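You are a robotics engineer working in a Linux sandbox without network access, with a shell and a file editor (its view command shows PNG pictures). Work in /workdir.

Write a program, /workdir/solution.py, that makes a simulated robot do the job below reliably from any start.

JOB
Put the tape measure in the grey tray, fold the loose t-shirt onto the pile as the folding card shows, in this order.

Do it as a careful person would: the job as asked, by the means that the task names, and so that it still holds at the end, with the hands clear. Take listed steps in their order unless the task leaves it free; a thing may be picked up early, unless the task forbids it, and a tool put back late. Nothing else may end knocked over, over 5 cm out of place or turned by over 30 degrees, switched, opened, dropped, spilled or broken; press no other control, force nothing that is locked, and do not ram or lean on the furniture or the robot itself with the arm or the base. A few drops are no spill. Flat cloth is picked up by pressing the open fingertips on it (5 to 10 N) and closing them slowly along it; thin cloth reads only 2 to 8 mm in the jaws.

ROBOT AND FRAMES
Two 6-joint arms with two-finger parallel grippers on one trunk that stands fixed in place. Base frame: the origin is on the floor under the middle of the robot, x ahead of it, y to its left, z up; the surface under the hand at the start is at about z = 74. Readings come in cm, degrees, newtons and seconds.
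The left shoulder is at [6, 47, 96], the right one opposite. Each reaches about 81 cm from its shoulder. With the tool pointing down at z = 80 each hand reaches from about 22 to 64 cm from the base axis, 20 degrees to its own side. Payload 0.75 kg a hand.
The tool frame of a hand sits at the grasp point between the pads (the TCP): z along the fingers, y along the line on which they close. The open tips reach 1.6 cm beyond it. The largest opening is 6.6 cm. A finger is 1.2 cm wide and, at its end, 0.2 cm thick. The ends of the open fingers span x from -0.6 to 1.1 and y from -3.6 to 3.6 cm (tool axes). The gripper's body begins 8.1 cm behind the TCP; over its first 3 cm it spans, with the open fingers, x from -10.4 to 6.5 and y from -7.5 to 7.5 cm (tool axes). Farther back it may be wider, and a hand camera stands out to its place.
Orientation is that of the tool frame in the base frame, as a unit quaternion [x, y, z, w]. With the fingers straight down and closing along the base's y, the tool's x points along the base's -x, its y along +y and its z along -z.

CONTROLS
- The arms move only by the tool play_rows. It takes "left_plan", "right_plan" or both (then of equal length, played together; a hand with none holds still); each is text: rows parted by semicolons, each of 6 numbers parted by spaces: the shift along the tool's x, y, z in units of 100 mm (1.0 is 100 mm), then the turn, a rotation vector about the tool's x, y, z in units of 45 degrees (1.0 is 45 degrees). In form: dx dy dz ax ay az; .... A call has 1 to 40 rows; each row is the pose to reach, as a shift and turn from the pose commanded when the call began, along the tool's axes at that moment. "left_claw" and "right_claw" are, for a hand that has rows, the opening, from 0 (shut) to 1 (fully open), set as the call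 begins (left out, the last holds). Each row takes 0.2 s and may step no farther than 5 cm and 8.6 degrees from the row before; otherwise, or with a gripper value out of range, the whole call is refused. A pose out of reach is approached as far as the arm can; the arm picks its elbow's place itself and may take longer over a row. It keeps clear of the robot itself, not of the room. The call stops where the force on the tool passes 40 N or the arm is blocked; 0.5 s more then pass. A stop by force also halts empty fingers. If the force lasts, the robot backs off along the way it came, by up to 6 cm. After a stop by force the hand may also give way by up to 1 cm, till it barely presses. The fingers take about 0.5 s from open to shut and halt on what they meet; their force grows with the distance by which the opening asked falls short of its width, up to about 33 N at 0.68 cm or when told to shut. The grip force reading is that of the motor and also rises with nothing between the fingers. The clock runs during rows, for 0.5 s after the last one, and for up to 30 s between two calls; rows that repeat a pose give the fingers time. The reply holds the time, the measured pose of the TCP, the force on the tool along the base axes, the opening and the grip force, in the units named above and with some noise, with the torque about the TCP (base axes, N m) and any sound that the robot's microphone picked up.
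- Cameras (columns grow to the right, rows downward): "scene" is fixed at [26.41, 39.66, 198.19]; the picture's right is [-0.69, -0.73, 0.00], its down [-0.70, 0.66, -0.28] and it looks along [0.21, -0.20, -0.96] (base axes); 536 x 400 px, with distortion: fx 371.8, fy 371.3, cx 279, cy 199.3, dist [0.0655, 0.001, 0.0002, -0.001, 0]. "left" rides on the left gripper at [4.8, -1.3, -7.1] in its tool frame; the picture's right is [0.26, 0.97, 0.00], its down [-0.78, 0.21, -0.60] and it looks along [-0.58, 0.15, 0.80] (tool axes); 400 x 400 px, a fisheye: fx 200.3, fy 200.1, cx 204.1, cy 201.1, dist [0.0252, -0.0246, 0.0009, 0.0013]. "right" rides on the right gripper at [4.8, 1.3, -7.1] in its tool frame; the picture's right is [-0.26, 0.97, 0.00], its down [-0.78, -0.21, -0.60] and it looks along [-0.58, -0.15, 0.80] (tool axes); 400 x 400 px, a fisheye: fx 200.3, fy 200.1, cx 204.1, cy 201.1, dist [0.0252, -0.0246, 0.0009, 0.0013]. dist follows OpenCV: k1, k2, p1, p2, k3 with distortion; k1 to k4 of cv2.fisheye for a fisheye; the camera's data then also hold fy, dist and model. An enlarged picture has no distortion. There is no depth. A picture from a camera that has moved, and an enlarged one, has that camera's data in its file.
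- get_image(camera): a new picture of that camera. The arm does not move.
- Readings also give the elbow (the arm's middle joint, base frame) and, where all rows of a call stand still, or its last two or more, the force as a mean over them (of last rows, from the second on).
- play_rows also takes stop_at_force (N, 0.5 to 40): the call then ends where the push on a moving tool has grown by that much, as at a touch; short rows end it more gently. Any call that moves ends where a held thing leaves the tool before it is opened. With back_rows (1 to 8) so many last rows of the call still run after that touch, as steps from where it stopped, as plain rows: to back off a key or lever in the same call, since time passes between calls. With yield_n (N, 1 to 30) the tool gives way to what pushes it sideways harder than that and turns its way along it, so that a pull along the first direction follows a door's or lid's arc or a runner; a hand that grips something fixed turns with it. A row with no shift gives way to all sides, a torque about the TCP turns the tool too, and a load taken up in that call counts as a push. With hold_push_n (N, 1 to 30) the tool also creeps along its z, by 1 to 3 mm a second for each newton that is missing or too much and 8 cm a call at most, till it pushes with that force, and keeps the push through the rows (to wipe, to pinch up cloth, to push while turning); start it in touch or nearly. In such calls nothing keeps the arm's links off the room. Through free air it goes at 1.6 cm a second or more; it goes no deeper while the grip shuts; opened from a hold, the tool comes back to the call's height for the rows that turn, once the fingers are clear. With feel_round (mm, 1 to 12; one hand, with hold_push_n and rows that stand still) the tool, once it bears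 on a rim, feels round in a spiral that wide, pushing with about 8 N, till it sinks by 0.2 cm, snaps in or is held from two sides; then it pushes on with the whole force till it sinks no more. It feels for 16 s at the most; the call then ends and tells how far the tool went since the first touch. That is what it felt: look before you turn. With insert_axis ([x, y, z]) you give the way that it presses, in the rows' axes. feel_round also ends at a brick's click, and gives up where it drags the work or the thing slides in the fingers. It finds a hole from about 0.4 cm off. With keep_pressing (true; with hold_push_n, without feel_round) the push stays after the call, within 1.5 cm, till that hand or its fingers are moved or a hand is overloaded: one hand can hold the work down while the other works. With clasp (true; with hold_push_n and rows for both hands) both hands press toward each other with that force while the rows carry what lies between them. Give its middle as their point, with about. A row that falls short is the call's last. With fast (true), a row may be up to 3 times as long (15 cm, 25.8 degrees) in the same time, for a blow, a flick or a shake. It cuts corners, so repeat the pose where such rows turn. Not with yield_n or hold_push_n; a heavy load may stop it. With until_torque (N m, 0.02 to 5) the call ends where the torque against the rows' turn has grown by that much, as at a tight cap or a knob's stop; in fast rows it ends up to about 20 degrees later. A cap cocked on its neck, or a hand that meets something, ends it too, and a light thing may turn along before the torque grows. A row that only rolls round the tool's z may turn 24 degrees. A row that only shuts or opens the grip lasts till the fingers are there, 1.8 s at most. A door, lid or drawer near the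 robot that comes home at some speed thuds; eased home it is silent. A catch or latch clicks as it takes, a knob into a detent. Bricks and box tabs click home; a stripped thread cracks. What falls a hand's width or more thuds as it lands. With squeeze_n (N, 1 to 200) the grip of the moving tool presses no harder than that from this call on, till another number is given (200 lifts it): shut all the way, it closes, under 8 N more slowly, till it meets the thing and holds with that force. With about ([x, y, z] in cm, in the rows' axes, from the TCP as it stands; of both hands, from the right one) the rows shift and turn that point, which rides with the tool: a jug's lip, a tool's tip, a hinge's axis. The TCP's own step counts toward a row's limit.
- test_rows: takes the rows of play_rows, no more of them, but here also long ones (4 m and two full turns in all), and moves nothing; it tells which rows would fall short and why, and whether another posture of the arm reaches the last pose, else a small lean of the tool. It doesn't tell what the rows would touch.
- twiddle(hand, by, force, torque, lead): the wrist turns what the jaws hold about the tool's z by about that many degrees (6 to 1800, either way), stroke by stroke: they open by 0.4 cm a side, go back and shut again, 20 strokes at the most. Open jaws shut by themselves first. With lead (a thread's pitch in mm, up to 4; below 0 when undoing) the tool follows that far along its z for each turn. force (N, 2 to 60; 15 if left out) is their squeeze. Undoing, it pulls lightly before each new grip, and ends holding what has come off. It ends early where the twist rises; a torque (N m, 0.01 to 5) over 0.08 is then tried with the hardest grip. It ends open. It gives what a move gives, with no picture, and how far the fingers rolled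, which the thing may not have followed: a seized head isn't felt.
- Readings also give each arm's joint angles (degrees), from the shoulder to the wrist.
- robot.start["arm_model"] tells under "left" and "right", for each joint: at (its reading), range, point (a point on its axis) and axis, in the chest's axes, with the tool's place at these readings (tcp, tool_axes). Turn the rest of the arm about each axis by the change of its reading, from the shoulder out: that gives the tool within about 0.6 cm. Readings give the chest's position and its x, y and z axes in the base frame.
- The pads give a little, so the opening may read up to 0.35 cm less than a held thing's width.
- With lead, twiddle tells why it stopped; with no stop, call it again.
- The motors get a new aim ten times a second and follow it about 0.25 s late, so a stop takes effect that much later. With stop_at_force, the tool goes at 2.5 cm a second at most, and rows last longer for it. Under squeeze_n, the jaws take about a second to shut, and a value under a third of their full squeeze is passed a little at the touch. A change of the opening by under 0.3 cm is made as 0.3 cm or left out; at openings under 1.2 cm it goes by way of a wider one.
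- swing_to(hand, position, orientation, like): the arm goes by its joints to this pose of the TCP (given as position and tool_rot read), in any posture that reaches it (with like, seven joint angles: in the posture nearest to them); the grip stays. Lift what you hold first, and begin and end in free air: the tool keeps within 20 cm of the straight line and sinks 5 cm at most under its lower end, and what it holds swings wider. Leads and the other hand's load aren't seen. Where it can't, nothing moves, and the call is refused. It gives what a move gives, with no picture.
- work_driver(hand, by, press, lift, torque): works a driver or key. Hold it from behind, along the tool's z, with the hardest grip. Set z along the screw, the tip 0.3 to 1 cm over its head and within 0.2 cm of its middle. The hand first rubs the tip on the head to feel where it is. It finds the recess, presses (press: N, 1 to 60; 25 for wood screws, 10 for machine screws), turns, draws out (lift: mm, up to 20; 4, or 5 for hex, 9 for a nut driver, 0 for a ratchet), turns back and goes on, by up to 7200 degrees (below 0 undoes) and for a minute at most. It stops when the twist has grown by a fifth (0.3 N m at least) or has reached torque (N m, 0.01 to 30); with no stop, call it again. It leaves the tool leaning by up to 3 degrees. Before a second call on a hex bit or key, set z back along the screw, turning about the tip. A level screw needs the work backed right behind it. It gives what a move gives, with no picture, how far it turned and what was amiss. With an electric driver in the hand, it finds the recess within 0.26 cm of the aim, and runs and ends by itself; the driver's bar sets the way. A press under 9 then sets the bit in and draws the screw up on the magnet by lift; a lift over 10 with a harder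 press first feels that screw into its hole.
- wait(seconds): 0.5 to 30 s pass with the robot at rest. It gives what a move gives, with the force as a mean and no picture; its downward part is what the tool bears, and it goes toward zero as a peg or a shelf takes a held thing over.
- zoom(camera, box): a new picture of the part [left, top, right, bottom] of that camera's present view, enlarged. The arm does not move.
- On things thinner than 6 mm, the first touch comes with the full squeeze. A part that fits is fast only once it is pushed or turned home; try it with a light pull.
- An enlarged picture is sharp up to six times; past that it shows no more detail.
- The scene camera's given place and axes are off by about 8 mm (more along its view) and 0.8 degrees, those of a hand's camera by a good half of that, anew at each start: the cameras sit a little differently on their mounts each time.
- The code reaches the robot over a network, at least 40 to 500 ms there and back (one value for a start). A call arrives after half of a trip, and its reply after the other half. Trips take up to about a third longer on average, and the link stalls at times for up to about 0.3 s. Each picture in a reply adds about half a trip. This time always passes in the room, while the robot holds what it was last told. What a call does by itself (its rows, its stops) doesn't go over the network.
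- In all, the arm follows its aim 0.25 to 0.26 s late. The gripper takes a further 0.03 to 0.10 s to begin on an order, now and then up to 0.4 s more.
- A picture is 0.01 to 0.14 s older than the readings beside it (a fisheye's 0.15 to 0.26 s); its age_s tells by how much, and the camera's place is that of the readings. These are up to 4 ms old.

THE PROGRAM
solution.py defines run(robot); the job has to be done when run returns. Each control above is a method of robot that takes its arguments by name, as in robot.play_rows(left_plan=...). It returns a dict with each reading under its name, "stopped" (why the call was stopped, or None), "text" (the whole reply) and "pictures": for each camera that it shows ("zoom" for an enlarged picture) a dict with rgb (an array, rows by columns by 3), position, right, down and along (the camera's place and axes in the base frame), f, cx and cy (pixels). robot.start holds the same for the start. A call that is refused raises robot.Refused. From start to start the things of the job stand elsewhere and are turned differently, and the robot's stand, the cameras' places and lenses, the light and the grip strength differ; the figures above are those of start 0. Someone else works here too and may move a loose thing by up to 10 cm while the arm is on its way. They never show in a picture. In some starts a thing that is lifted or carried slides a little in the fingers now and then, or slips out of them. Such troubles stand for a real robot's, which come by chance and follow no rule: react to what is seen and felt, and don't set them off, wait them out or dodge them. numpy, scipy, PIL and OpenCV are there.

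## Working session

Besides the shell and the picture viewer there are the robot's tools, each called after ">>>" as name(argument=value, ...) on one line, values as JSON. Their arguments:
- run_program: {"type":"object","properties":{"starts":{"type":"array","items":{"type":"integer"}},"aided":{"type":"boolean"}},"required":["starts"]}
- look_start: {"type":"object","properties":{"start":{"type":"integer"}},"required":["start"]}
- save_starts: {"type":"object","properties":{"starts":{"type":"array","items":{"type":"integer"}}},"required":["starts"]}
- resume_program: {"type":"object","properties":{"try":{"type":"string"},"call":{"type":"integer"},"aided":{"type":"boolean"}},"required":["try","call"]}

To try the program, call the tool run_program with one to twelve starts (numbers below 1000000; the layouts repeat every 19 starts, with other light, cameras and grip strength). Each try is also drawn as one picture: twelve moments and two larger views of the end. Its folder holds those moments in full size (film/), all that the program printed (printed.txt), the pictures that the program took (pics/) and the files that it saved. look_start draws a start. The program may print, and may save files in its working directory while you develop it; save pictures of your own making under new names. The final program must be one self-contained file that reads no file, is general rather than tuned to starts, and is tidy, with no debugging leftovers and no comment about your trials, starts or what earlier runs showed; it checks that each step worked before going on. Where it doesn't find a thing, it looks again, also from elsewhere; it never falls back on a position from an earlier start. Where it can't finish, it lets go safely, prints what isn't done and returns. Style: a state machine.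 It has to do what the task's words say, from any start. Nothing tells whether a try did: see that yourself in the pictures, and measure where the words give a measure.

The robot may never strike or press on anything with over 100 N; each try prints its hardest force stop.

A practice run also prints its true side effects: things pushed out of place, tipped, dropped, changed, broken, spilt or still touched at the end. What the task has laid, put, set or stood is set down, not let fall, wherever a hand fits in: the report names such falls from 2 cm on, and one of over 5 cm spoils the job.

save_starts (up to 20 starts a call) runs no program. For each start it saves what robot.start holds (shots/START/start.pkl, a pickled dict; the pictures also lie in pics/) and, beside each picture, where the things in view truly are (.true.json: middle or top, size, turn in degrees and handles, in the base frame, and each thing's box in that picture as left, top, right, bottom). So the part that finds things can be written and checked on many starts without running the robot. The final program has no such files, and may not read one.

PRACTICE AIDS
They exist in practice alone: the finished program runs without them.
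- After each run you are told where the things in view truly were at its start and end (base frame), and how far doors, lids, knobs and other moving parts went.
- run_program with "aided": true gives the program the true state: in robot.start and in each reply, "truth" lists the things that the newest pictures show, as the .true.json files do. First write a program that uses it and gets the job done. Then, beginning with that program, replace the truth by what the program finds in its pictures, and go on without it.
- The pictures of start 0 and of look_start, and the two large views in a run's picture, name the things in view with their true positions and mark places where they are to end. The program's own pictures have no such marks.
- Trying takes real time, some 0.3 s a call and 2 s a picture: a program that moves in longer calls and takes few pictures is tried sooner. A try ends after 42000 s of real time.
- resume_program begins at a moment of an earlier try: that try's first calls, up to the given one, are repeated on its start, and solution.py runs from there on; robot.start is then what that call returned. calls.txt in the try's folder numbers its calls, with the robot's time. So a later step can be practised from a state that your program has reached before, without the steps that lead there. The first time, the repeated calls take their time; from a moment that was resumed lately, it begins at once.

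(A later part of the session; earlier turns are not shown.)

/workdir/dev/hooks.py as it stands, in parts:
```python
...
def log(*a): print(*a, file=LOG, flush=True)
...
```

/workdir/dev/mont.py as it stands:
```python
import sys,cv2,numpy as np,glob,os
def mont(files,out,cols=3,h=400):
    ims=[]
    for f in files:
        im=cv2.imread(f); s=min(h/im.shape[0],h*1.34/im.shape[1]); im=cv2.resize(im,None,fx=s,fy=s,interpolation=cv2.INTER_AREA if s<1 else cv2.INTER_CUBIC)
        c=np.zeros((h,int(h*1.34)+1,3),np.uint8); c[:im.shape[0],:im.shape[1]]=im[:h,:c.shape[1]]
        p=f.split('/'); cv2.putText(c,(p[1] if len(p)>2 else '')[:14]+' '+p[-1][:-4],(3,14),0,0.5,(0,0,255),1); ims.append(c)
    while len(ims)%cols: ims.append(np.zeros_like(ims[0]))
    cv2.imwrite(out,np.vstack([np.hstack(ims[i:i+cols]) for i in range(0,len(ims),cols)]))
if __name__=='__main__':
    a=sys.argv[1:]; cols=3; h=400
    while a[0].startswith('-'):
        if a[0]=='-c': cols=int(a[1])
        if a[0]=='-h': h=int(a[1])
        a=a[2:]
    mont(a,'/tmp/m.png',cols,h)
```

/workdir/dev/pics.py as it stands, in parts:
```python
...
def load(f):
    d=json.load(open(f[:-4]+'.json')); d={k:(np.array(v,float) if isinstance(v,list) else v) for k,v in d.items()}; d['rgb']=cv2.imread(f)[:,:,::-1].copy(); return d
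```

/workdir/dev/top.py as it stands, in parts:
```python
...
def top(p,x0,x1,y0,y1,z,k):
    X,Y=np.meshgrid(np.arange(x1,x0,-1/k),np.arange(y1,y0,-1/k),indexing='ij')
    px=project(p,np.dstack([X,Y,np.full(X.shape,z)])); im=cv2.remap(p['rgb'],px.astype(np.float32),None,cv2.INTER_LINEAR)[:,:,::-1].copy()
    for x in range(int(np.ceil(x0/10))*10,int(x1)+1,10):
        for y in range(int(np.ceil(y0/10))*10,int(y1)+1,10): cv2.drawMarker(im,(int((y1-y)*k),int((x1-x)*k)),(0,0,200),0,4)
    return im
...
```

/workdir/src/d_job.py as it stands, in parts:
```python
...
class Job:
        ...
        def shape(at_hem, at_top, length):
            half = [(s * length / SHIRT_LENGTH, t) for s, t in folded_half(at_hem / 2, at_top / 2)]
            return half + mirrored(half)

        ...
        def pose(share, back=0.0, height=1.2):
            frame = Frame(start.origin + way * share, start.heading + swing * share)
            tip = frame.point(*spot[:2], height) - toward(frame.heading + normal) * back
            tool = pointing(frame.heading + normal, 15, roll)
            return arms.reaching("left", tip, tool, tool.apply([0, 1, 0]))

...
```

>>> run_program(starts=[31,32,33,34,35,36,37,38,39,40,41,42], aided=true)

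```text
start 31: the program ran to its end; ended at 82 s after 54 calls; force stops 0; side effects: none; picture: runs/018_start31/film.png
truly, at the start (base frame, cm): tape measure middle [34.1, -13.6, 74.9], turned -41.0 degrees; works tray top [44.3, -25.5, 74.4], turned -70.0 degrees; blue t-shirt middle [49.1, 9.0, 74.2], its own corners (two of the hem, then the upper outer ends) [[24.3, 23.2, 74.2], [27.8, -9.9, 74.2], [63.2, -14.9, 74.3], [57.9, 35.3, 74.3]], the middle of its top edge [69.3, 11.2, 74.2], 100% lying open; grey tray middle [44.3, -25.5, 75.0], turned -70.0 degrees
truly, at the end (base frame, cm): tape measure middle [44.5, -25.4, 75.3], turned 29.0 degrees; works tray top [44.3, -25.5, 74.4], turned -70.0 degrees; blue t-shirt middle [49.9, 9.8, 74.3], its own corners (two of the hem, then the upper outer ends) [[25.7, 22.8, 74.3], [28.8, -8.7, 74.2], [64.4, -13.1, 74.2], [59.8, 33.2, 74.1]], the middle of its top edge [69.7, 13.0, 74.2], 99% lying open; folded blue t-shirt middle [44.4, 48.9, 77.1], turned -105.0 degrees; folded blue t-shirt middle [44.2, 49.2, 75.0], turned -107.0 degrees

start 32: the program ran to its end; ended at 235 s after 136 calls; force stops 0; side effects: none; picture: runs/018_start32/film.png
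truly, at the start (base frame, cm): tape measure middle [28.7, -18.5, 74.9], turned -78.0 degrees; works tray top [48.2, -28.9, 74.4], turned -59.0 degrees; blue t-shirt middle [49.1, 9.0, 74.2], its own corners (two of the hem, then the upper outer ends) [[24.3, 23.2, 74.2], [27.8, -9.9, 74.2], [63.2, -14.9, 74.3], [57.9, 35.3, 74.3]], the middle of its top edge [69.3, 11.2, 74.2], 100% lying open; grey tray middle [48.2, -28.9, 75.0], turned -59.0 degrees
truly, at the end (base frame, cm): tape measure middle [48.1, -29.1, 75.3], turned -18.0 degrees; works tray top [48.2, -28.9, 74.4], turned -59.0 degrees; blue t-shirt middle [40.2, 48.0, 79.2], its own corners (two of the hem, then the upper outer ends) [[48.9, 58.1, 75.3], [47.6, 39.0, 79.4], [43.2, 52.7, 79.0], [45.1, 44.5, 79.8]], the middle of its top edge [52.3, 49.1, 78.4], 30% lying open; folded blue t-shirt middle [45.1, 48.2, 77.1], turned -87.0 degrees; folded blue t-shirt middle [45.2, 48.1, 75.0], turned -88.0 degrees; grey tray middle [48.2, -28.9, 75.0], turned -59.0 degrees

start 33: the program ran to its end; ended at 221 s after 137 calls; force stops 1, the hardest at 40 N; side effects: none; picture: runs/018_start33/film.png
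truly, at the start (base frame, cm): tape measure middle [30.6, -15.7, 74.9], turned -79.0 degrees; works tray top [43.6, -26.7, 74.4], turned -72.0 degrees; blue t-shirt middle [49.1, 9.0, 74.2], its own corners (two of the hem, then the upper outer ends) [[24.3, 23.2, 74.2], [27.8, -9.9, 74.2], [63.2, -14.9, 74.3], [57.9, 35.3, 74.3]], the middle of its top edge [69.3, 11.2, 74.2], 100% lying open; grey tray middle [43.6, -26.7, 75.0], turned -72.0 degrees
truly, at the end (base frame, cm): tape measure middle [43.8, -26.7, 75.3], turned -21.0 degrees; works tray top [43.6, -26.7, 74.4], turned -72.0 degrees; blue t-shirt middle [38.7, 48.8, 79.0], its own corners (two of the hem, then the upper outer ends) [[50.1, 59.0, 75.2], [44.0, 36.7, 77.6], [42.7, 50.4, 78.6], [43.3, 44.1, 80.5]], the middle of its top edge [49.9, 45.7, 78.3], 33% lying open; grey tray middle [43.6, -26.7, 75.0], turned -72.0 degrees; folded blue t-shirt middle [40.7, 48.0, 77.1], turned -100.0 degrees; folded blue t-shirt middle [40.8, 46.8, 75.0], turned -97.0 degrees

start 34: the program ran to its end; ended at 222 s after 136 calls; force stops 0; side effects: none; picture: runs/018_start34/film.png
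truly, at the start (base frame, cm): tape measure middle [29.8, -14.2, 74.9], turned -65.0 degrees; works tray top [42.2, -30.0, 74.4], turned -126.0 degrees; blue t-shirt middle [49.1, 9.0, 74.2], its own corners (two of the hem, then the upper outer ends) [[24.3, 23.2, 74.2], [27.8, -9.9, 74.2], [63.2, -14.9, 74.3], [57.9, 35.3, 74.3]], the middle of its top edge [69.3, 11.2, 74.2], 100% lying open; grey tray middle [42.2, -30.0, 75.0], turned -126.0 degrees
truly, at the end (base frame, cm): tape measure middle [42.6, -30.2, 75.3], turned -49.0 degrees; blue t-shirt middle [50.3, 48.2, 79.1], its own corners (two of the hem, then the upper outer ends) [[52.2, 58.9, 74.2], [60.9, 38.5, 78.7], [54.2, 53.3, 78.5], [57.2, 52.7, 78.2]], the middle of its top edge [62.5, 50.8, 78.3], 33% lying open; folded blue t-shirt middle [51.6, 47.2, 77.1], turned -78.0 degrees; folded blue t-shirt middle [51.5, 47.1, 75.0], turned -80.0 degrees; grey tray middle [42.2, -30.0, 75.0], turned -126.0 degrees

start 35: the program ran to its end; ended at 242 s after 136 calls; force stops 0; side effects: none; picture: runs/018_start35/film.png
truly, at the start (base frame, cm): tape measure middle [34.4, -14.0, 74.9], turned -44.0 degrees; works tray top [33.7, -26.7, 74.4], turned -79.0 degrees; blue t-shirt middle [49.1, 9.0, 74.2], its own corners (two of the hem, then the upper outer ends) [[24.3, 23.2, 74.2], [27.8, -9.9, 74.2], [63.2, -14.9, 74.3], [57.9, 35.3, 74.3]], the middle of its top edge [69.3, 11.2, 74.2], 100% lying open; grey tray middle [33.7, -26.7, 75.0], turned -79.0 degrees
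truly, at the end (base frame, cm): tape measure middle [33.4, -26.6, 75.3], turned -122.0 degrees; works tray top [33.7, -26.7, 74.4], turned -79.0 degrees; blue t-shirt middle [44.9, 50.6, 79.3], its own corners (two of the hem, then the upper outer ends) [[51.5, 59.8, 79.3], [52.3, 44.2, 78.3], [46.8, 54.8, 78.7], [50.7, 47.0, 79.6]], the middle of its top edge [56.3, 53.2, 78.3], 32% lying open; folded blue t-shirt middle [46.4, 50.6, 77.1], turned -75.0 degrees; folded blue t-shirt middle [46.6, 50.1, 75.0], turned -73.0 degrees; grey tray middle [33.7, -26.7, 75.0], turned -79.0 degrees

start 36: the program ran to its end; ended at 230 s after 138 calls; force stops 0; side effects: none; picture: runs/018_start36/film.png
truly, at the start (base frame, cm): tape measure middle [31.1, -20.7, 74.9], turned -89.0 degrees; works tray top [42.4, -27.5, 74.4], turned -63.0 degrees; blue t-shirt middle [49.1, 9.0, 74.2], its own corners (two of the hem, then the upper outer ends) [[24.3, 23.2, 74.2], [27.8, -9.9, 74.2], [63.2, -14.9, 74.3], [57.9, 35.3, 74.3]], the middle of its top edge [69.3, 11.2, 74.2], 100% lying open; grey tray middle [42.4, -27.5, 75.0], turned -63.0 degrees
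truly, at the end (base frame, cm): tape measure middle [42.6, -27.7, 75.3], turned -32.0 degrees; works tray top [42.4, -27.5, 74.4], turned -63.0 degrees; blue t-shirt middle [35.0, 48.8, 78.8], its own corners (two of the hem, then the upper outer ends) [[40.5, 60.8, 74.2], [41.5, 37.9, 76.2], [37.9, 53.8, 78.7], [40.6, 42.7, 79.9]], the middle of its top edge [47.5, 49.1, 78.3], 30% lying open; folded blue t-shirt middle [42.3, 49.2, 77.1], turned -86.0 degrees; folded blue t-shirt middle [42.3, 49.2, 75.0], turned -86.0 degrees; grey tray middle [42.4, -27.5, 75.0], turned -63.0 degrees

start 37: the program ran to its end; ended at 260 s after 170 calls; force stops 2, the hardest at 40 N; side effects: works pile was pushed out of place; picture: runs/018_start37/film.png
truly, at the start (base frame, cm): tape measure middle [31.7, -23.5, 74.9], turned -62.0 degrees; works tray top [48.3, -25.2, 74.4], turned -83.0 degrees; blue t-shirt middle [49.1, 9.1, 74.2], its own corners (two of the hem, then the upper outer ends) [[24.3, 23.2, 74.2], [27.8, -9.9, 74.2], [63.2, -14.8, 74.3], [57.9, 35.4, 74.3]], the middle of its top edge [69.3, 11.2, 74.2], 100% lying open; grey tray middle [48.3, -25.2, 75.0], turned -83.0 degrees
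truly, at the end (base frame, cm): tape measure middle [48.5, -25.3, 75.3], turned -49.0 degrees; works tray top [48.3, -25.2, 74.4], turned -83.0 degrees; blue t-shirt middle [37.5, -3.4, 75.1], its own corners (two of the hem, then the upper outer ends) [[28.7, 6.4, 75.1], [28.0, -16.4, 74.2], [36.0, 2.6, 75.5], [33.8, -7.2, 74.5]], the middle of its top edge [26.7, -2.3, 74.2], 33% lying open; folded blue t-shirt middle [44.7, 18.0, 77.1], turned -104.0 degrees; folded blue t-shirt middle [44.5, 18.2, 75.0], turned -107.0 degrees; grey tray middle [48.3, -25.2, 75.0], turned -83.0 degrees

start 38: the program ran to its end; ended at 266 s after 148 calls; force stops 2, the hardest at 40 N; side effects: none; picture: runs/018_start38/film.png
truly, at the start (base frame, cm): tape measure middle [29.2, -17.6, 74.9], turned -51.0 degrees; works tray top [40.9, -30.4, 74.4], turned -58.0 degrees; blue t-shirt middle [49.1, 9.0, 74.2], its own corners (two of the hem, then the upper outer ends) [[24.3, 23.2, 74.2], [27.8, -9.9, 74.2], [63.2, -14.9, 74.3], [57.9, 35.3, 74.3]], the middle of its top edge [69.3, 11.2, 74.2], 100% lying open; grey tray middle [40.9, -30.4, 75.0], turned -58.0 degrees
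truly, at the end (base frame, cm): tape measure middle [40.9, -30.5, 75.3], turned 29.0 degrees; works tray top [40.9, -30.4, 74.4], turned -58.0 degrees; blue t-shirt middle [42.0, 45.2, 79.4], its own corners (two of the hem, then the upper outer ends) [[52.9, 51.5, 79.2], [50.5, 38.7, 79.5], [41.5, 48.8, 78.7], [40.5, 42.1, 79.1]], the middle of its top edge [51.9, 45.8, 79.1], 29% lying open; grey tray middle [40.9, -30.4, 75.0], turned -58.0 degrees; folded blue t-shirt middle [43.3, 45.9, 77.1], turned -87.0 degrees; folded blue t-shirt middle [43.7, 45.5, 75.0], turned -89.0 degrees

start 39: the program ran to its end; ended at 262 s after 150 calls; force stops 0; side effects: works pile was pushed out of place; picture: runs/018_start39/film.png
truly, at the start (base frame, cm): tape measure middle [36.0, -22.0, 74.9], turned -80.0 degrees; works tray top [45.8, -24.9, 74.4], turned -93.0 degrees; blue t-shirt middle [49.1, 9.0, 74.2], its own corners (two of the hem, then the upper outer ends) [[24.3, 23.2, 74.2], [27.8, -9.9, 74.2], [63.2, -14.9, 74.3], [57.9, 35.3, 74.3]], the middle of its top edge [69.3, 11.2, 74.2], 100% lying open; grey tray middle [45.8, -24.9, 75.0], turned -93.0 degrees
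truly, at the end (base frame, cm): tape measure middle [45.6, -24.8, 75.3], turned -65.0 degrees; works tray top [45.8, -24.9, 74.4], turned -93.0 degrees; blue t-shirt middle [38.9, -7.8, 75.1], its own corners (two of the hem, then the upper outer ends) [[30.0, 4.3, 75.8], [31.2, -15.2, 74.6], [34.1, -6.3, 75.4], [37.8, -15.0, 74.6]], the middle of its top edge [28.1, -11.1, 74.2], 32% lying open; grey tray middle [45.8, -24.9, 75.0], turned -93.0 degrees; folded blue t-shirt middle [44.9, 18.6, 77.1], turned -103.0 degrees; folded blue t-shirt middle [44.7, 18.8, 75.0], turned -106.0 degrees

start 40: the program ran to its end; ended at 261 s after 136 calls; force stops 0; side effects: none; picture: runs/018_start40/film.png
truly, at the start (base frame, cm): tape measure middle [35.6, -25.0, 74.9], turned -83.0 degrees; works tray top [47.1, -25.8, 74.4], turned -68.0 degrees; blue t-shirt middle [49.1, 9.0, 74.2], its own corners (two of the hem, then the upper outer ends) [[24.3, 23.2, 74.2], [27.8, -9.9, 74.2], [63.2, -14.9, 74.3], [57.9, 35.3, 74.3]], the middle of its top edge [69.3, 11.2, 74.2], 100% lying open; grey tray middle [47.1, -25.8, 75.0], turned -68.0 degrees
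truly, at the end (base frame, cm): tape measure middle [47.3, -25.6, 75.3], turned -56.0 degrees; works tray top [47.1, -25.8, 74.4], turned -68.0 degrees; blue t-shirt middle [38.8, 44.9, 79.0], its own corners (two of the hem, then the upper outer ends) [[48.8, 54.8, 74.8], [44.7, 31.8, 77.3], [43.4, 47.8, 79.2], [43.4, 40.0, 79.3]], the middle of its top edge [50.3, 44.2, 78.3], 32% lying open; grey tray middle [47.1, -25.8, 75.0], turned -68.0 degrees; folded blue t-shirt middle [42.3, 44.4, 77.1], turned -96.0 degrees

start 41: the program ran to its end; ended at 272 s after 136 calls; force stops 0; side effects: none; picture: runs/018_start41/film.png
truly, at the start (base frame, cm): tape measure middle [30.3, -22.2, 74.9], turned -56.0 degrees; works tray top [49.6, -28.9, 74.4], turned -79.0 degrees; blue t-shirt middle [49.1, 9.0, 74.2], its own corners (two of the hem, then the upper outer ends) [[24.3, 23.2, 74.2], [27.8, -9.9, 74.2], [63.2, -14.9, 74.3], [57.9, 35.3, 74.3]], the middle of its top edge [69.3, 11.2, 74.2], 100% lying open; grey tray middle [49.6, -28.9, 75.0], turned -79.0 degrees
truly, at the end (base frame, cm): tape measure middle [49.8, -29.3, 75.3], turned -26.0 degrees; works tray top [49.6, -28.9, 74.4], turned -79.0 degrees; blue t-shirt middle [42.1, 51.2, 79.4], its own corners (two of the hem, then the upper outer ends) [[52.3, 55.0, 79.8], [46.9, 42.7, 78.9], [45.7, 54.4, 78.6], [41.3, 45.0, 80.1]], the middle of its top edge [49.3, 47.9, 79.0], 29% lying open; folded blue t-shirt middle [44.3, 49.5, 77.1], turned -95.0 degrees; folded blue t-shirt middle [43.9, 48.9, 75.0], turned -95.0 degrees; grey tray middle [49.6, -28.9, 75.0], turned -79.0 degrees

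start 42: the program ran to its end; ended at 225 s after 137 calls; force stops 0; side effects: none; picture: runs/018_start42/film.png
truly, at the start (base frame, cm): tape measure middle [36.2, -20.1, 74.9], turned -60.0 degrees; works tray top [47.7, -25.5, 74.4], turned -70.0 degrees; blue t-shirt middle [49.1, 9.1, 74.2], its own corners (two of the hem, then the upper outer ends) [[24.3, 23.2, 74.2], [27.8, -9.9, 74.2], [63.2, -14.8, 74.3], [57.9, 35.4, 74.3]], the middle of its top edge [69.3, 11.2, 74.2], 100% lying open; grey tray middle [47.7, -25.5, 75.0], turned -70.0 degrees
truly, at the end (base frame, cm): tape measure middle [48.4, -25.3, 75.3], turned -15.0 degrees; works tray top [47.7, -25.5, 74.4], turned -70.0 degrees; blue t-shirt middle [36.9, 51.3, 79.6], its own corners (two of the hem, then the upper outer ends) [[43.9, 56.6, 79.8], [43.3, 44.4, 79.9], [41.3, 56.3, 78.7], [39.1, 46.3, 79.1]], the middle of its top edge [41.0, 50.4, 80.3], 27% lying open; folded blue t-shirt middle [39.5, 50.0, 77.1], turned -73.0 degrees; folded blue t-shirt middle [39.3, 50.3, 75.0], turned -74.0 degrees
```

```bash
cd /workdir; cat > dev/lg.sh <<'E'
#!/bin/bash
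# lg.sh run from to starts... : compact log part
r=$1; a=$2; b=$3; shift 3
for n in "$@"; do echo "-- $n"; sed -n "/== $a/,/== $b/p" runs/${r}_start$n*/log.txt | grep -v '^==' | sed -E 's/centre=[^ ]* //g; s/corners=[^ ]* //; s/lies_open=[^ ]* //; s/ +/ /g; s/; the commanded pose.*one//; s/\(the readings[^)]*\)//' | cut -c1-${W:-150}; done
E
chmod +x dev/lg.sh; dev/lg.sh 018 spread fold_near 31; C=6 python3 dev/top.py 018 stack:0,return_pile:0 18 58 -20 36 78 5.2 32 33 34 35 36 40;  cp /tmp/m.png /tmp/m1.png; C=3 python3 dev/top.py 018 return_pile:0 22 60 0 38 80 12 32 33 34 35 36 40 38 41 42
```

```text
-- 31
 shirt [25.4 7.3] 6.9 pile [42.5 50.7] yaw=-105.0 yaw=-107.0 lane 9.8
 #43 pressed | l [65.9 21.4 74.7] F[-5 3 10] w4.0 | r [26.5 19.3 74.9] F[ -6 -17 11] w6.6
 #44 pinched | l [66. 21.3 74.7] F[-3 1 9] w0.42 | r [26.8 19.8 74.8] F[ -4 -10 9] w0.2
 #45 raised | l [65.1 21.7 75.7] F[17 -9 -5] w0.41 | r [31. 19.4 77.7] F[ 0 2 -5] w0.2
return super().enter(state)
 ~~~~~~~~~~~~~^^^^^^^
 File "solution.py", line 1165, in enter
 nxt = state()
 File "solution.py", line 882, in spread_face_down
 self.see_spread_shirt()
 ~~~~~~~~~~~~~~~~~~~~~^^
 File "solution.py", line 1174, in see_spread_shirt
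 super().see_spread_shirt(); log(' shirt', self.shirt.origin[:2], short(self.shirt.heading), 'pile', self.pile.origin[:2], self.true('folded blue t-sh
 ~~~~~~~~~~~~~~~~~~~~~~~~^^
 File "solution.py", line 869, in see_spread_shirt
 self.shirt, self.pile = self.eye.find("the shirt or the pile", finder, area(22, 74, -18, 62))
 ~~~~~~~~~~~~~^^^^^^^^^^^^^^^^^^^^^^^^^^^^^^^^^^^^^^^^^^^^^^^^^^^^^^^^
 File "solution.py", line 589, in find
 raise GiveUp(f"{what} was not found")
<run_path>.GiveUp: the shirt or the pile was not found

end 82.2 825
```

View /tmp/m.png

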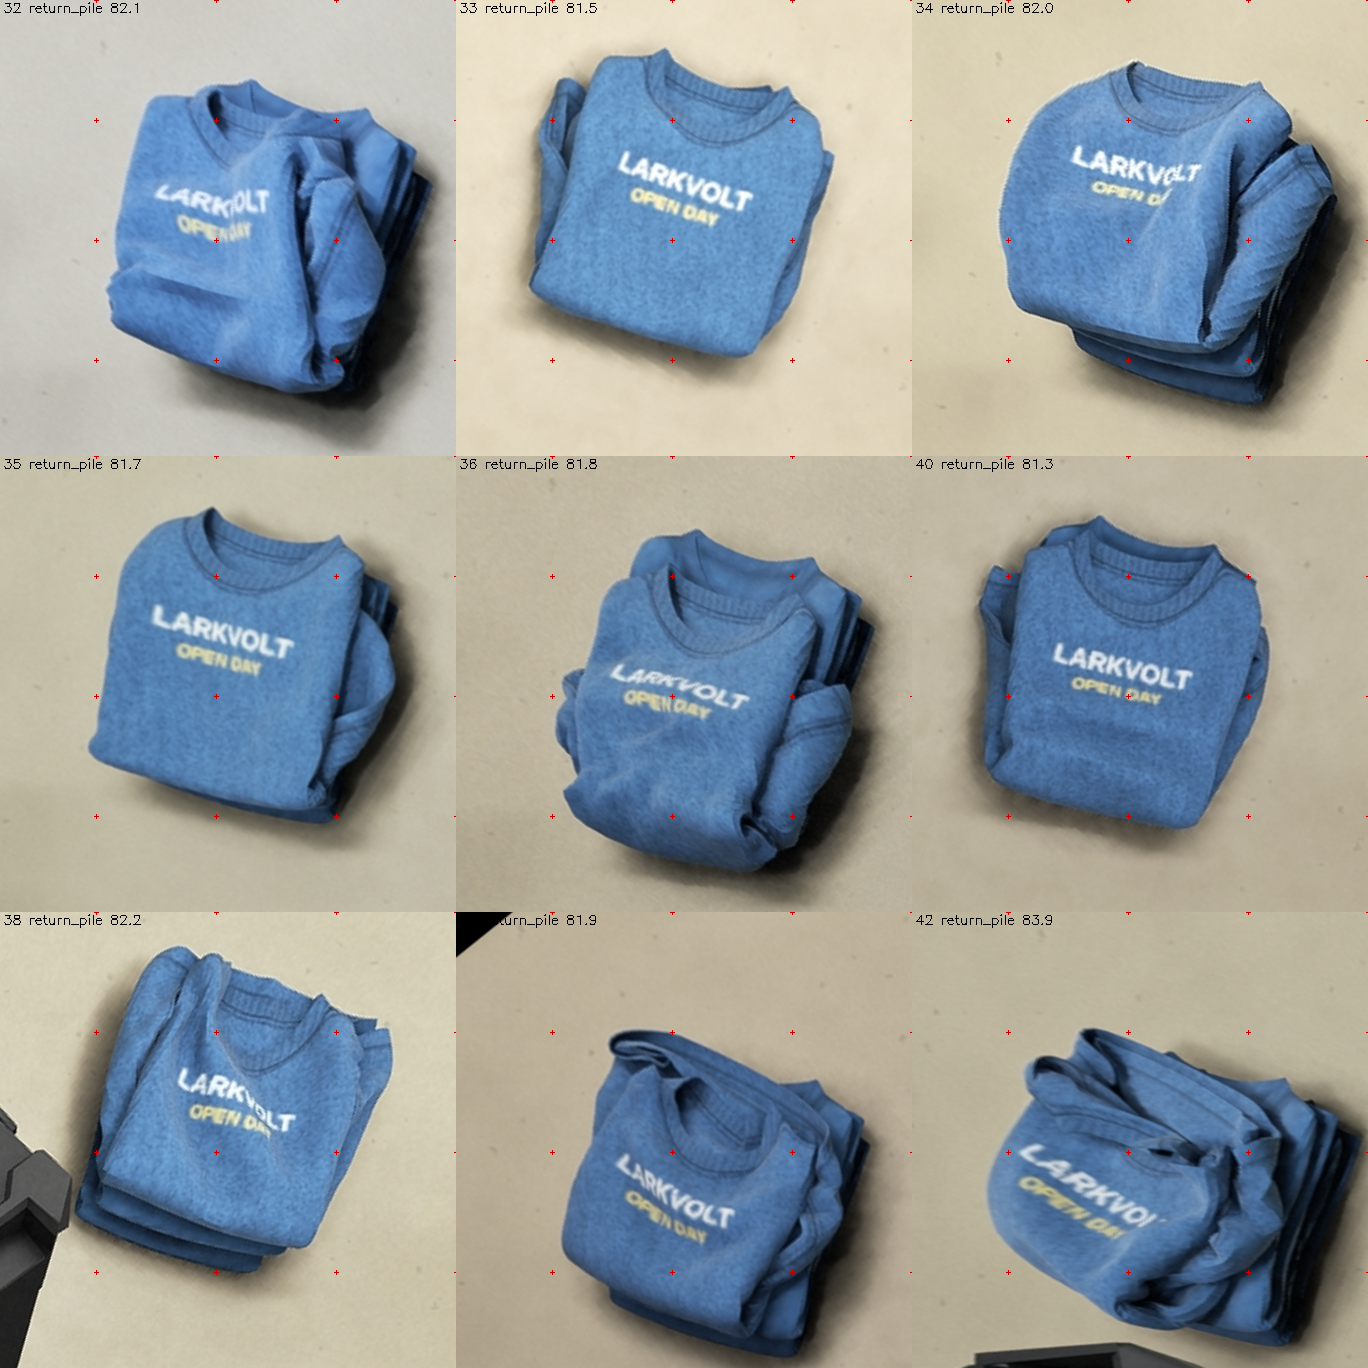

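```bash
cd /workdir && python3 - <<'E'
import cv2,glob,numpy as np
exec(open('dev/top.py').read().split("if __name__")[0])
rows=[]
for n in (33,35,40):
    ims=[]
    for tag,box in (('fold_hem',(20,68,-26,22)),('stack',(18,48,-22,8))):
        D=pickle.load(open(sorted(glob.glob(f'runs/018_start{n}/v*_{tag}.pkl'))[-1],'rb')); ims.append(cv2.resize(top(D['pic'],*box,76,8),(300,300)))
    for pat in ('v*_stack-hanging.png','h*_stack-hanging-left.png','h*_stack-hanging-right.png','v*_stack-over.png'):
        im=cv2.imread(sorted(glob.glob(f'runs/018_start{n}/'+pat))[-1]); s=min(im.shape[:2]); a,b=(im.shape[0]-s)//2,(im.shape[1]-s)//2
        ims.append(cv2.resize(im[a:a+s,b:b+s],(300,300),interpolation=cv2.INTER_AREA))
    rows.append(np.hstack(ims))
cv2.imwrite('/tmp/m.png',np.vstack(rows))
E
for n in 32 33 34 35 36 37 38 39 40 41 42; do echo $n $(grep -A1 -E '== (fold_near_side|fold_hem|stack)' runs/018_start$n/log.txt | grep seen | sed -E 's/ *seen \[[^]]*\] //; s/\|.*top_z=([0-9.]*).*/z\1;/') $(sed -n '/== spread/,/== fold_near/p' runs/018_start$n/log.txt | grep raised | sed -E 's/.* w([0-9.]+) \|.* w([0-9.]+)/\1,\2/') st $(sed -n '/== stack/,/== ret/p' runs/018_start$n/log.txt | grep -E 'pinched' | sed -E 's/.* w([0-9.]+) \|.* w([0-9.]+)/\1,\2/'); done; grep -H 'stopped' runs/018*/log.txt | sed -E 's/runs.018_start//; s/; the comm.*one//; s/\(the readings[^)]*\)//' | cut -c1-250
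```

```text
32 90.5 [9.3 9.5] 0.8 z76.2; 178.7 [18.4 17.7 40.2] 0.5 z76.7; 178.8 [19.6 21.1] 0.9 z78.8; 0.36,0.25 st 0.44,0.75
33 91.9 [8.2 9.1] 0.6 z76.1; 178.9 [19.5 17.7 41.9] 0.4 z77.6; 178.5 [20.4 21.4] 0.7 z78.6; 0.36,0.24 st 0.5,0.72
34 90.2 [9.2 9.5] 1.2 z76.6; 176.6 [18.1 16.2 41.7] 0.6 z77.5; 178.8 [20.4 18.9] 0.6 z78.6; 0.38,0.25 st 0.37,0.43
35 94.4 [7.4 9.8] 1.1 z77.2; 177.6 [20.6 18.2 41.8] 0.3 z77.3; 179.9 [20. 21.8] 0.9 z78.6; 0.38,0.32 st 0.68,0.59
36 92.8 [8.7 9.6] 0.6 z76.2; 178.5 [17.9 16.4 41. ] 0.4 z77.9; 179.3 [20.5 19.7] 0.6 z78.3; 0.42,0.33 st 0.72,0.96
37 95.2 [ 8.7 10.5] 0.7 z76.2; 178.9 [19.2 17.7 42.3] 0.4 z77.2; 179.7 [20.9 20.9] 0.7 z78.2; 182.1 [20.9 21.9] 1.0 z78.0; 178.9 [20.8 22.2] 1.6 z78.0; 0.36,0.38 st 0.42,0.46 0.74,0.26 0.62,0.23
38 92.1 [9.2 9. ] 0.8 z76.0; 179.4 [18.1 17.3 42.5] 0.4 z77.1; 179.4 [18.1 17.3 42.5] 0.4 z77.0; 179.0 [20.7 20.3] 0.8 z78.5; 0.38,0.43 st 0.73,0.65
39 93.7 [8.4 9. ] 0.5 z76.2; 178.4 [19.1 18.2 41.7] 0.3 z77.3; 179.8 [20.8 21.4] 0.6 z78.0; 184.0 [20.6 21.5] 1.0 z77.7; 183.9 [20.2 21.9] 1.3 z77.8; 0.33,0.33 st 0.37,0.37 0.48,0.55 0.44,0.44
40 91.4 [8.3 8.8] 0.8 z77.0; 179.5 [18.5 17.5 41.5] 0.4 z77.4; 177.7 [20.6 20.2] 0.7 z78.3; 0.33,0.35 st 0.66,0.77
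41 93.1 [9. 9.3] 0.5 z76.3; 179.1 [18.2 17.9 41.5] 0.6 z76.9; 181.2 [21.7 20.6] 1.0 z78.8; 0.34,0.26 st 0.65,0.6
42 93.3 [ 8. 10.] 0.7 z76.6; 178.2 [18.2 18.7 41.2] 1.0 z77.1; 181.2 [22.3 20.8] 1.8 z79.1; 0.36,0.42 st 0.95,0.88
33/log.txt:  ! #99 play_rows stopped in row 8 (left hand): the force on the tool passed its limit at 40 N ; the commanded pose is now the mea l [38.6 49.1 78. ] F[-2  0  4] w6.55 r [ 26.3 -22.   96.6] F[1 1 1] w6.6
37/log.txt:  ! #44 play_rows stopped in row 1 (right hand): the force on the tool passed its limit at 40 N ; the commanded pose is now the me l [67.  20.6 74.8] F[-8  3  1] w0.52 r [27.7 18.8 75. ] F[ 0 -2 -1] w4.6
37/log.txt:  ! #54 play_rows stopped in row 1 (right hand): the force on the tool passed its limit at 40 N ; the commanded pose is now the me l [67.6 21.5 74.7] F[ 6 -3  2] w1.06 r [28.5 19.4 75. ] F[2 3 0] w5.23
38/log.txt:  ! #77 play_rows stopped in row 4 (left hand): the force on the tool passed its limit at 40 N ; the commanded pose is now the mea l [62.2  7.3 76.2] F[ 4 -3 -1] w2.97 r [ 61.8 -10.6  75.7] F[12  5 -1] w2.89
38/log.txt:  ! #109 play_rows stopped in row 8 (left hand): the force on the tool passed its limit at 40 N ; the commanded pose is now the mea l [42.8 47.  78.3] F[-3  0  4] w6.59 r [ 49.4 -62.9  95.6] F[-4  2 -2] w6.59
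```

View /tmp/m.png

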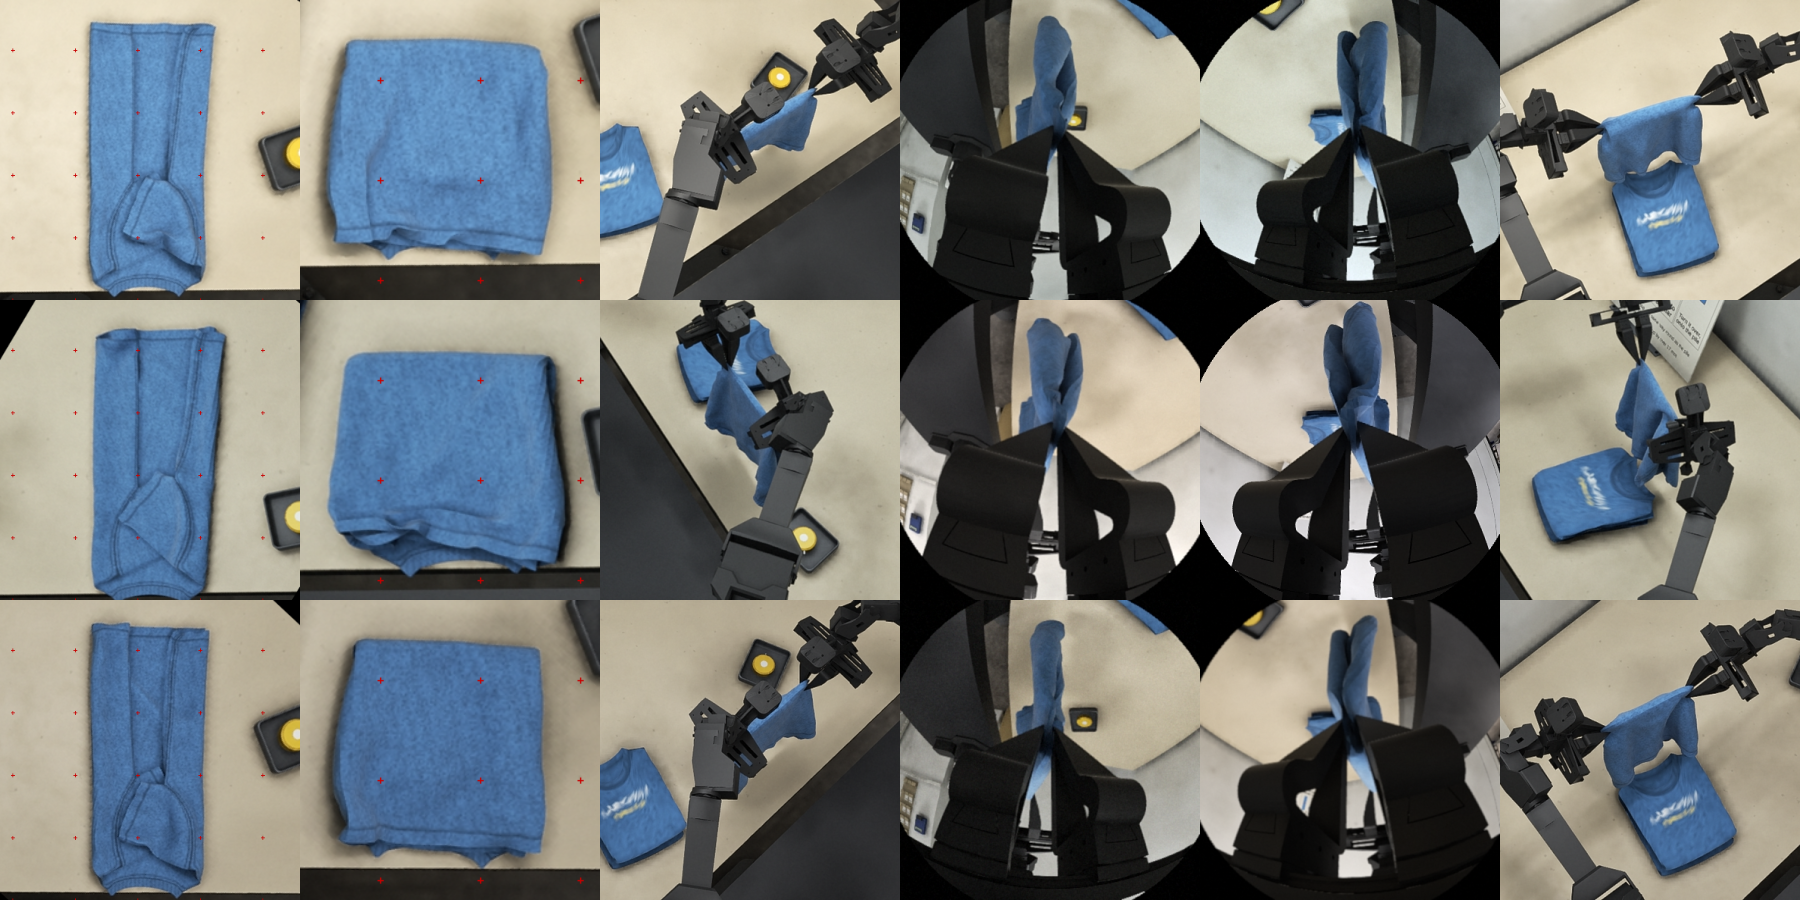

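```bash
cd /workdir && W=190 dev/lg.sh 018 fetch_pile stack 33 38 | grep -v seen; W=170 dev/lg.sh 018 spread fold_near 37 | head -12; dev/lg.sh 018 return end 33 35 40 | grep -v '^ *$' | cut -c1-100; python3 dev/mont.py -c 3 -h 420 runs/018_start31/v0[345]_spread*.png
```

```text
-- 33
 pile [37.5 49.2 74. ] -8.1 [21.6 18.1] 0.4 | yaw=-98.0 yaw=-101.0 | 
 ! #99 play_rows stopped in row 8 (left hand): the force on the tool passed its limit at 40 N ; the commanded pose is now the mea l [38.6 49.1 78. ] F[-2 0 4] w6.55 r [ 26.3 -22. 96.6] F[1 1
 #101 slid | l [44.8 19.3 77.7] F[-5 8 11] w6.5 | r [ 26.3 -22. 96.6] F[ 0 1 -1] w6.6
 pile [43.3 19.2 74. ] -15.4 [21.7 18.3] 0.4 | | 
-- 38
 pile [41.7 46.8 74. ] 0.5 [22.3 18.6] 0.4 | yaw=-89.0 yaw=-91.0 | 
 ! #109 play_rows stopped in row 8 (left hand): the force on the tool passed its limit at 40 N ; the commanded pose is now the mea l [42.8 47. 78.3] F[-3 0 4] w6.59 r [ 49.4 -62.9 95.6] F[-4
 #111 slid | l [46. 18.7 78.2] F[-4 8 13] w6.53 | r [ 49.4 -62.9 95.7] F[-3 1 -1] w6.59
 pile [44. 18.8 74. ] -15.7 [22.5 18.6] 0.4 | | 
-- 37
 shirt [26.3 6.8] 6.6 pile [46.5 49. ] yaw=-89.0 yaw=-92.0 lane 8.9
 #43 pressed | l [67. 20.7 74.7] F[-10 5 10] w4.01 | r [27.4 18.8 75.1] F[ -3 -10 11] w6.6
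 ! #44 play_rows stopped in row 1 (right hand): the force on the tool passed its limit at 40 N ; the commanded pose is now the me l [67. 20.6 74.8] F[-8 3 1] w0.52 r [27.
 shirt [27.1 7.2] 7.3 pile [46.5 49. ] yaw=-89.0 yaw=-92.0 lane 8.9
 #53 pressed | l [67.5 21.5 74.7] F[-5 3 11] w3.97 | r [28.1 19.5 75.1] F[ -4 -12 8] w6.6
 ! #54 play_rows stopped in row 1 (right hand): the force on the tool passed its limit at 40 N ; the commanded pose is now the me l [67.6 21.5 74.7] F[ 6 -3 2] w1.06 r [2
 shirt [27.4 7.3] 8.2 pile [46.5 49. ] yaw=-89.0 yaw=-92.0 lane 8.9
 #63 pressed | l [67.7 22.3 74.7] F[ 8 -4 10] w3.99 | r [28.1 19.4 75.1] F[-1 -6 8] w6.6
 #64 pinched | l [67.6 22.1 74.7] F[ 2 -1 10] w0.37 | r [28.5 20. 75. ] F[ -4 -10 8] w0.39
 #65 raised | l [66.7 22.5 75.4] F[17 -8 -4] w0.36 | r [32.8 19.7 77.9] F[-1 -1 -3] w0.38
 #66 hanging | l [ 19.9 28.6 113.5] F[ 3 -6 4] w0.34 | r [ 19.9 -11. 114.1] F[3 8 2] w0.37
-- 33
 pile [42.9 19.1 74. ] -16.2 [21.8 22. ] 1.3 | | top_z=81.5 neck=[53.7,15.1,78.3]
 #134 pushed | l [41.1 38. 74.5] F[ 7 -3 -3] w6.6 | r [ 26.6 -22.5 96.4] F[ 3 4 -2] w2.95
 pile [38.5 49.1 74. ] -10.6 [22. 21.5] 1.0 | yaw=-100.0 yaw=-97.0 | top_z=81.6 neck=[49.9,45.7,78.3
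end 220.7 3417
-- 35
 pile [43.1 19.3 74. ] -14.9 [22. 21.8] 0.6 | yaw=-102.0 yaw=-105.0 | top_z=81.7 neck=[54.3,15.3,78.
 #133 pushed | l [48.6 41. 74.3] F[ 5 -1 -3] w6.59 | r [ 48.7 -62.7 94.2] F[ 6 -2 0] w2.97
 pile [44.1 51.4 74. ] 16.0 [23.6 23.2] 1.3 | yaw=-75.0 yaw=-73.0 | top_z=81.7 neck=[56.3,53.2,78.3]
end 241.9 3607
-- 40
 pile [41.9 20.2 74. ] -13.5 [22.6 21.2] 1.3 | | top_z=81.3 neck=[52.3,17.8,78.3]
 #133 pushed | l [41.8 34.6 74.6] F[ 5 -7 -1] w6.6 | r [ 26.6 -22.4 96.7] F[ 2 3 -2] w3.06
 pile [39.8 45.3 74. ] -4.3 [22.7 20.7] 1.1 | yaw=-96.0 | top_z=81.4 neck=[50.3,44.2,78.3]
end 260.1 3887
```

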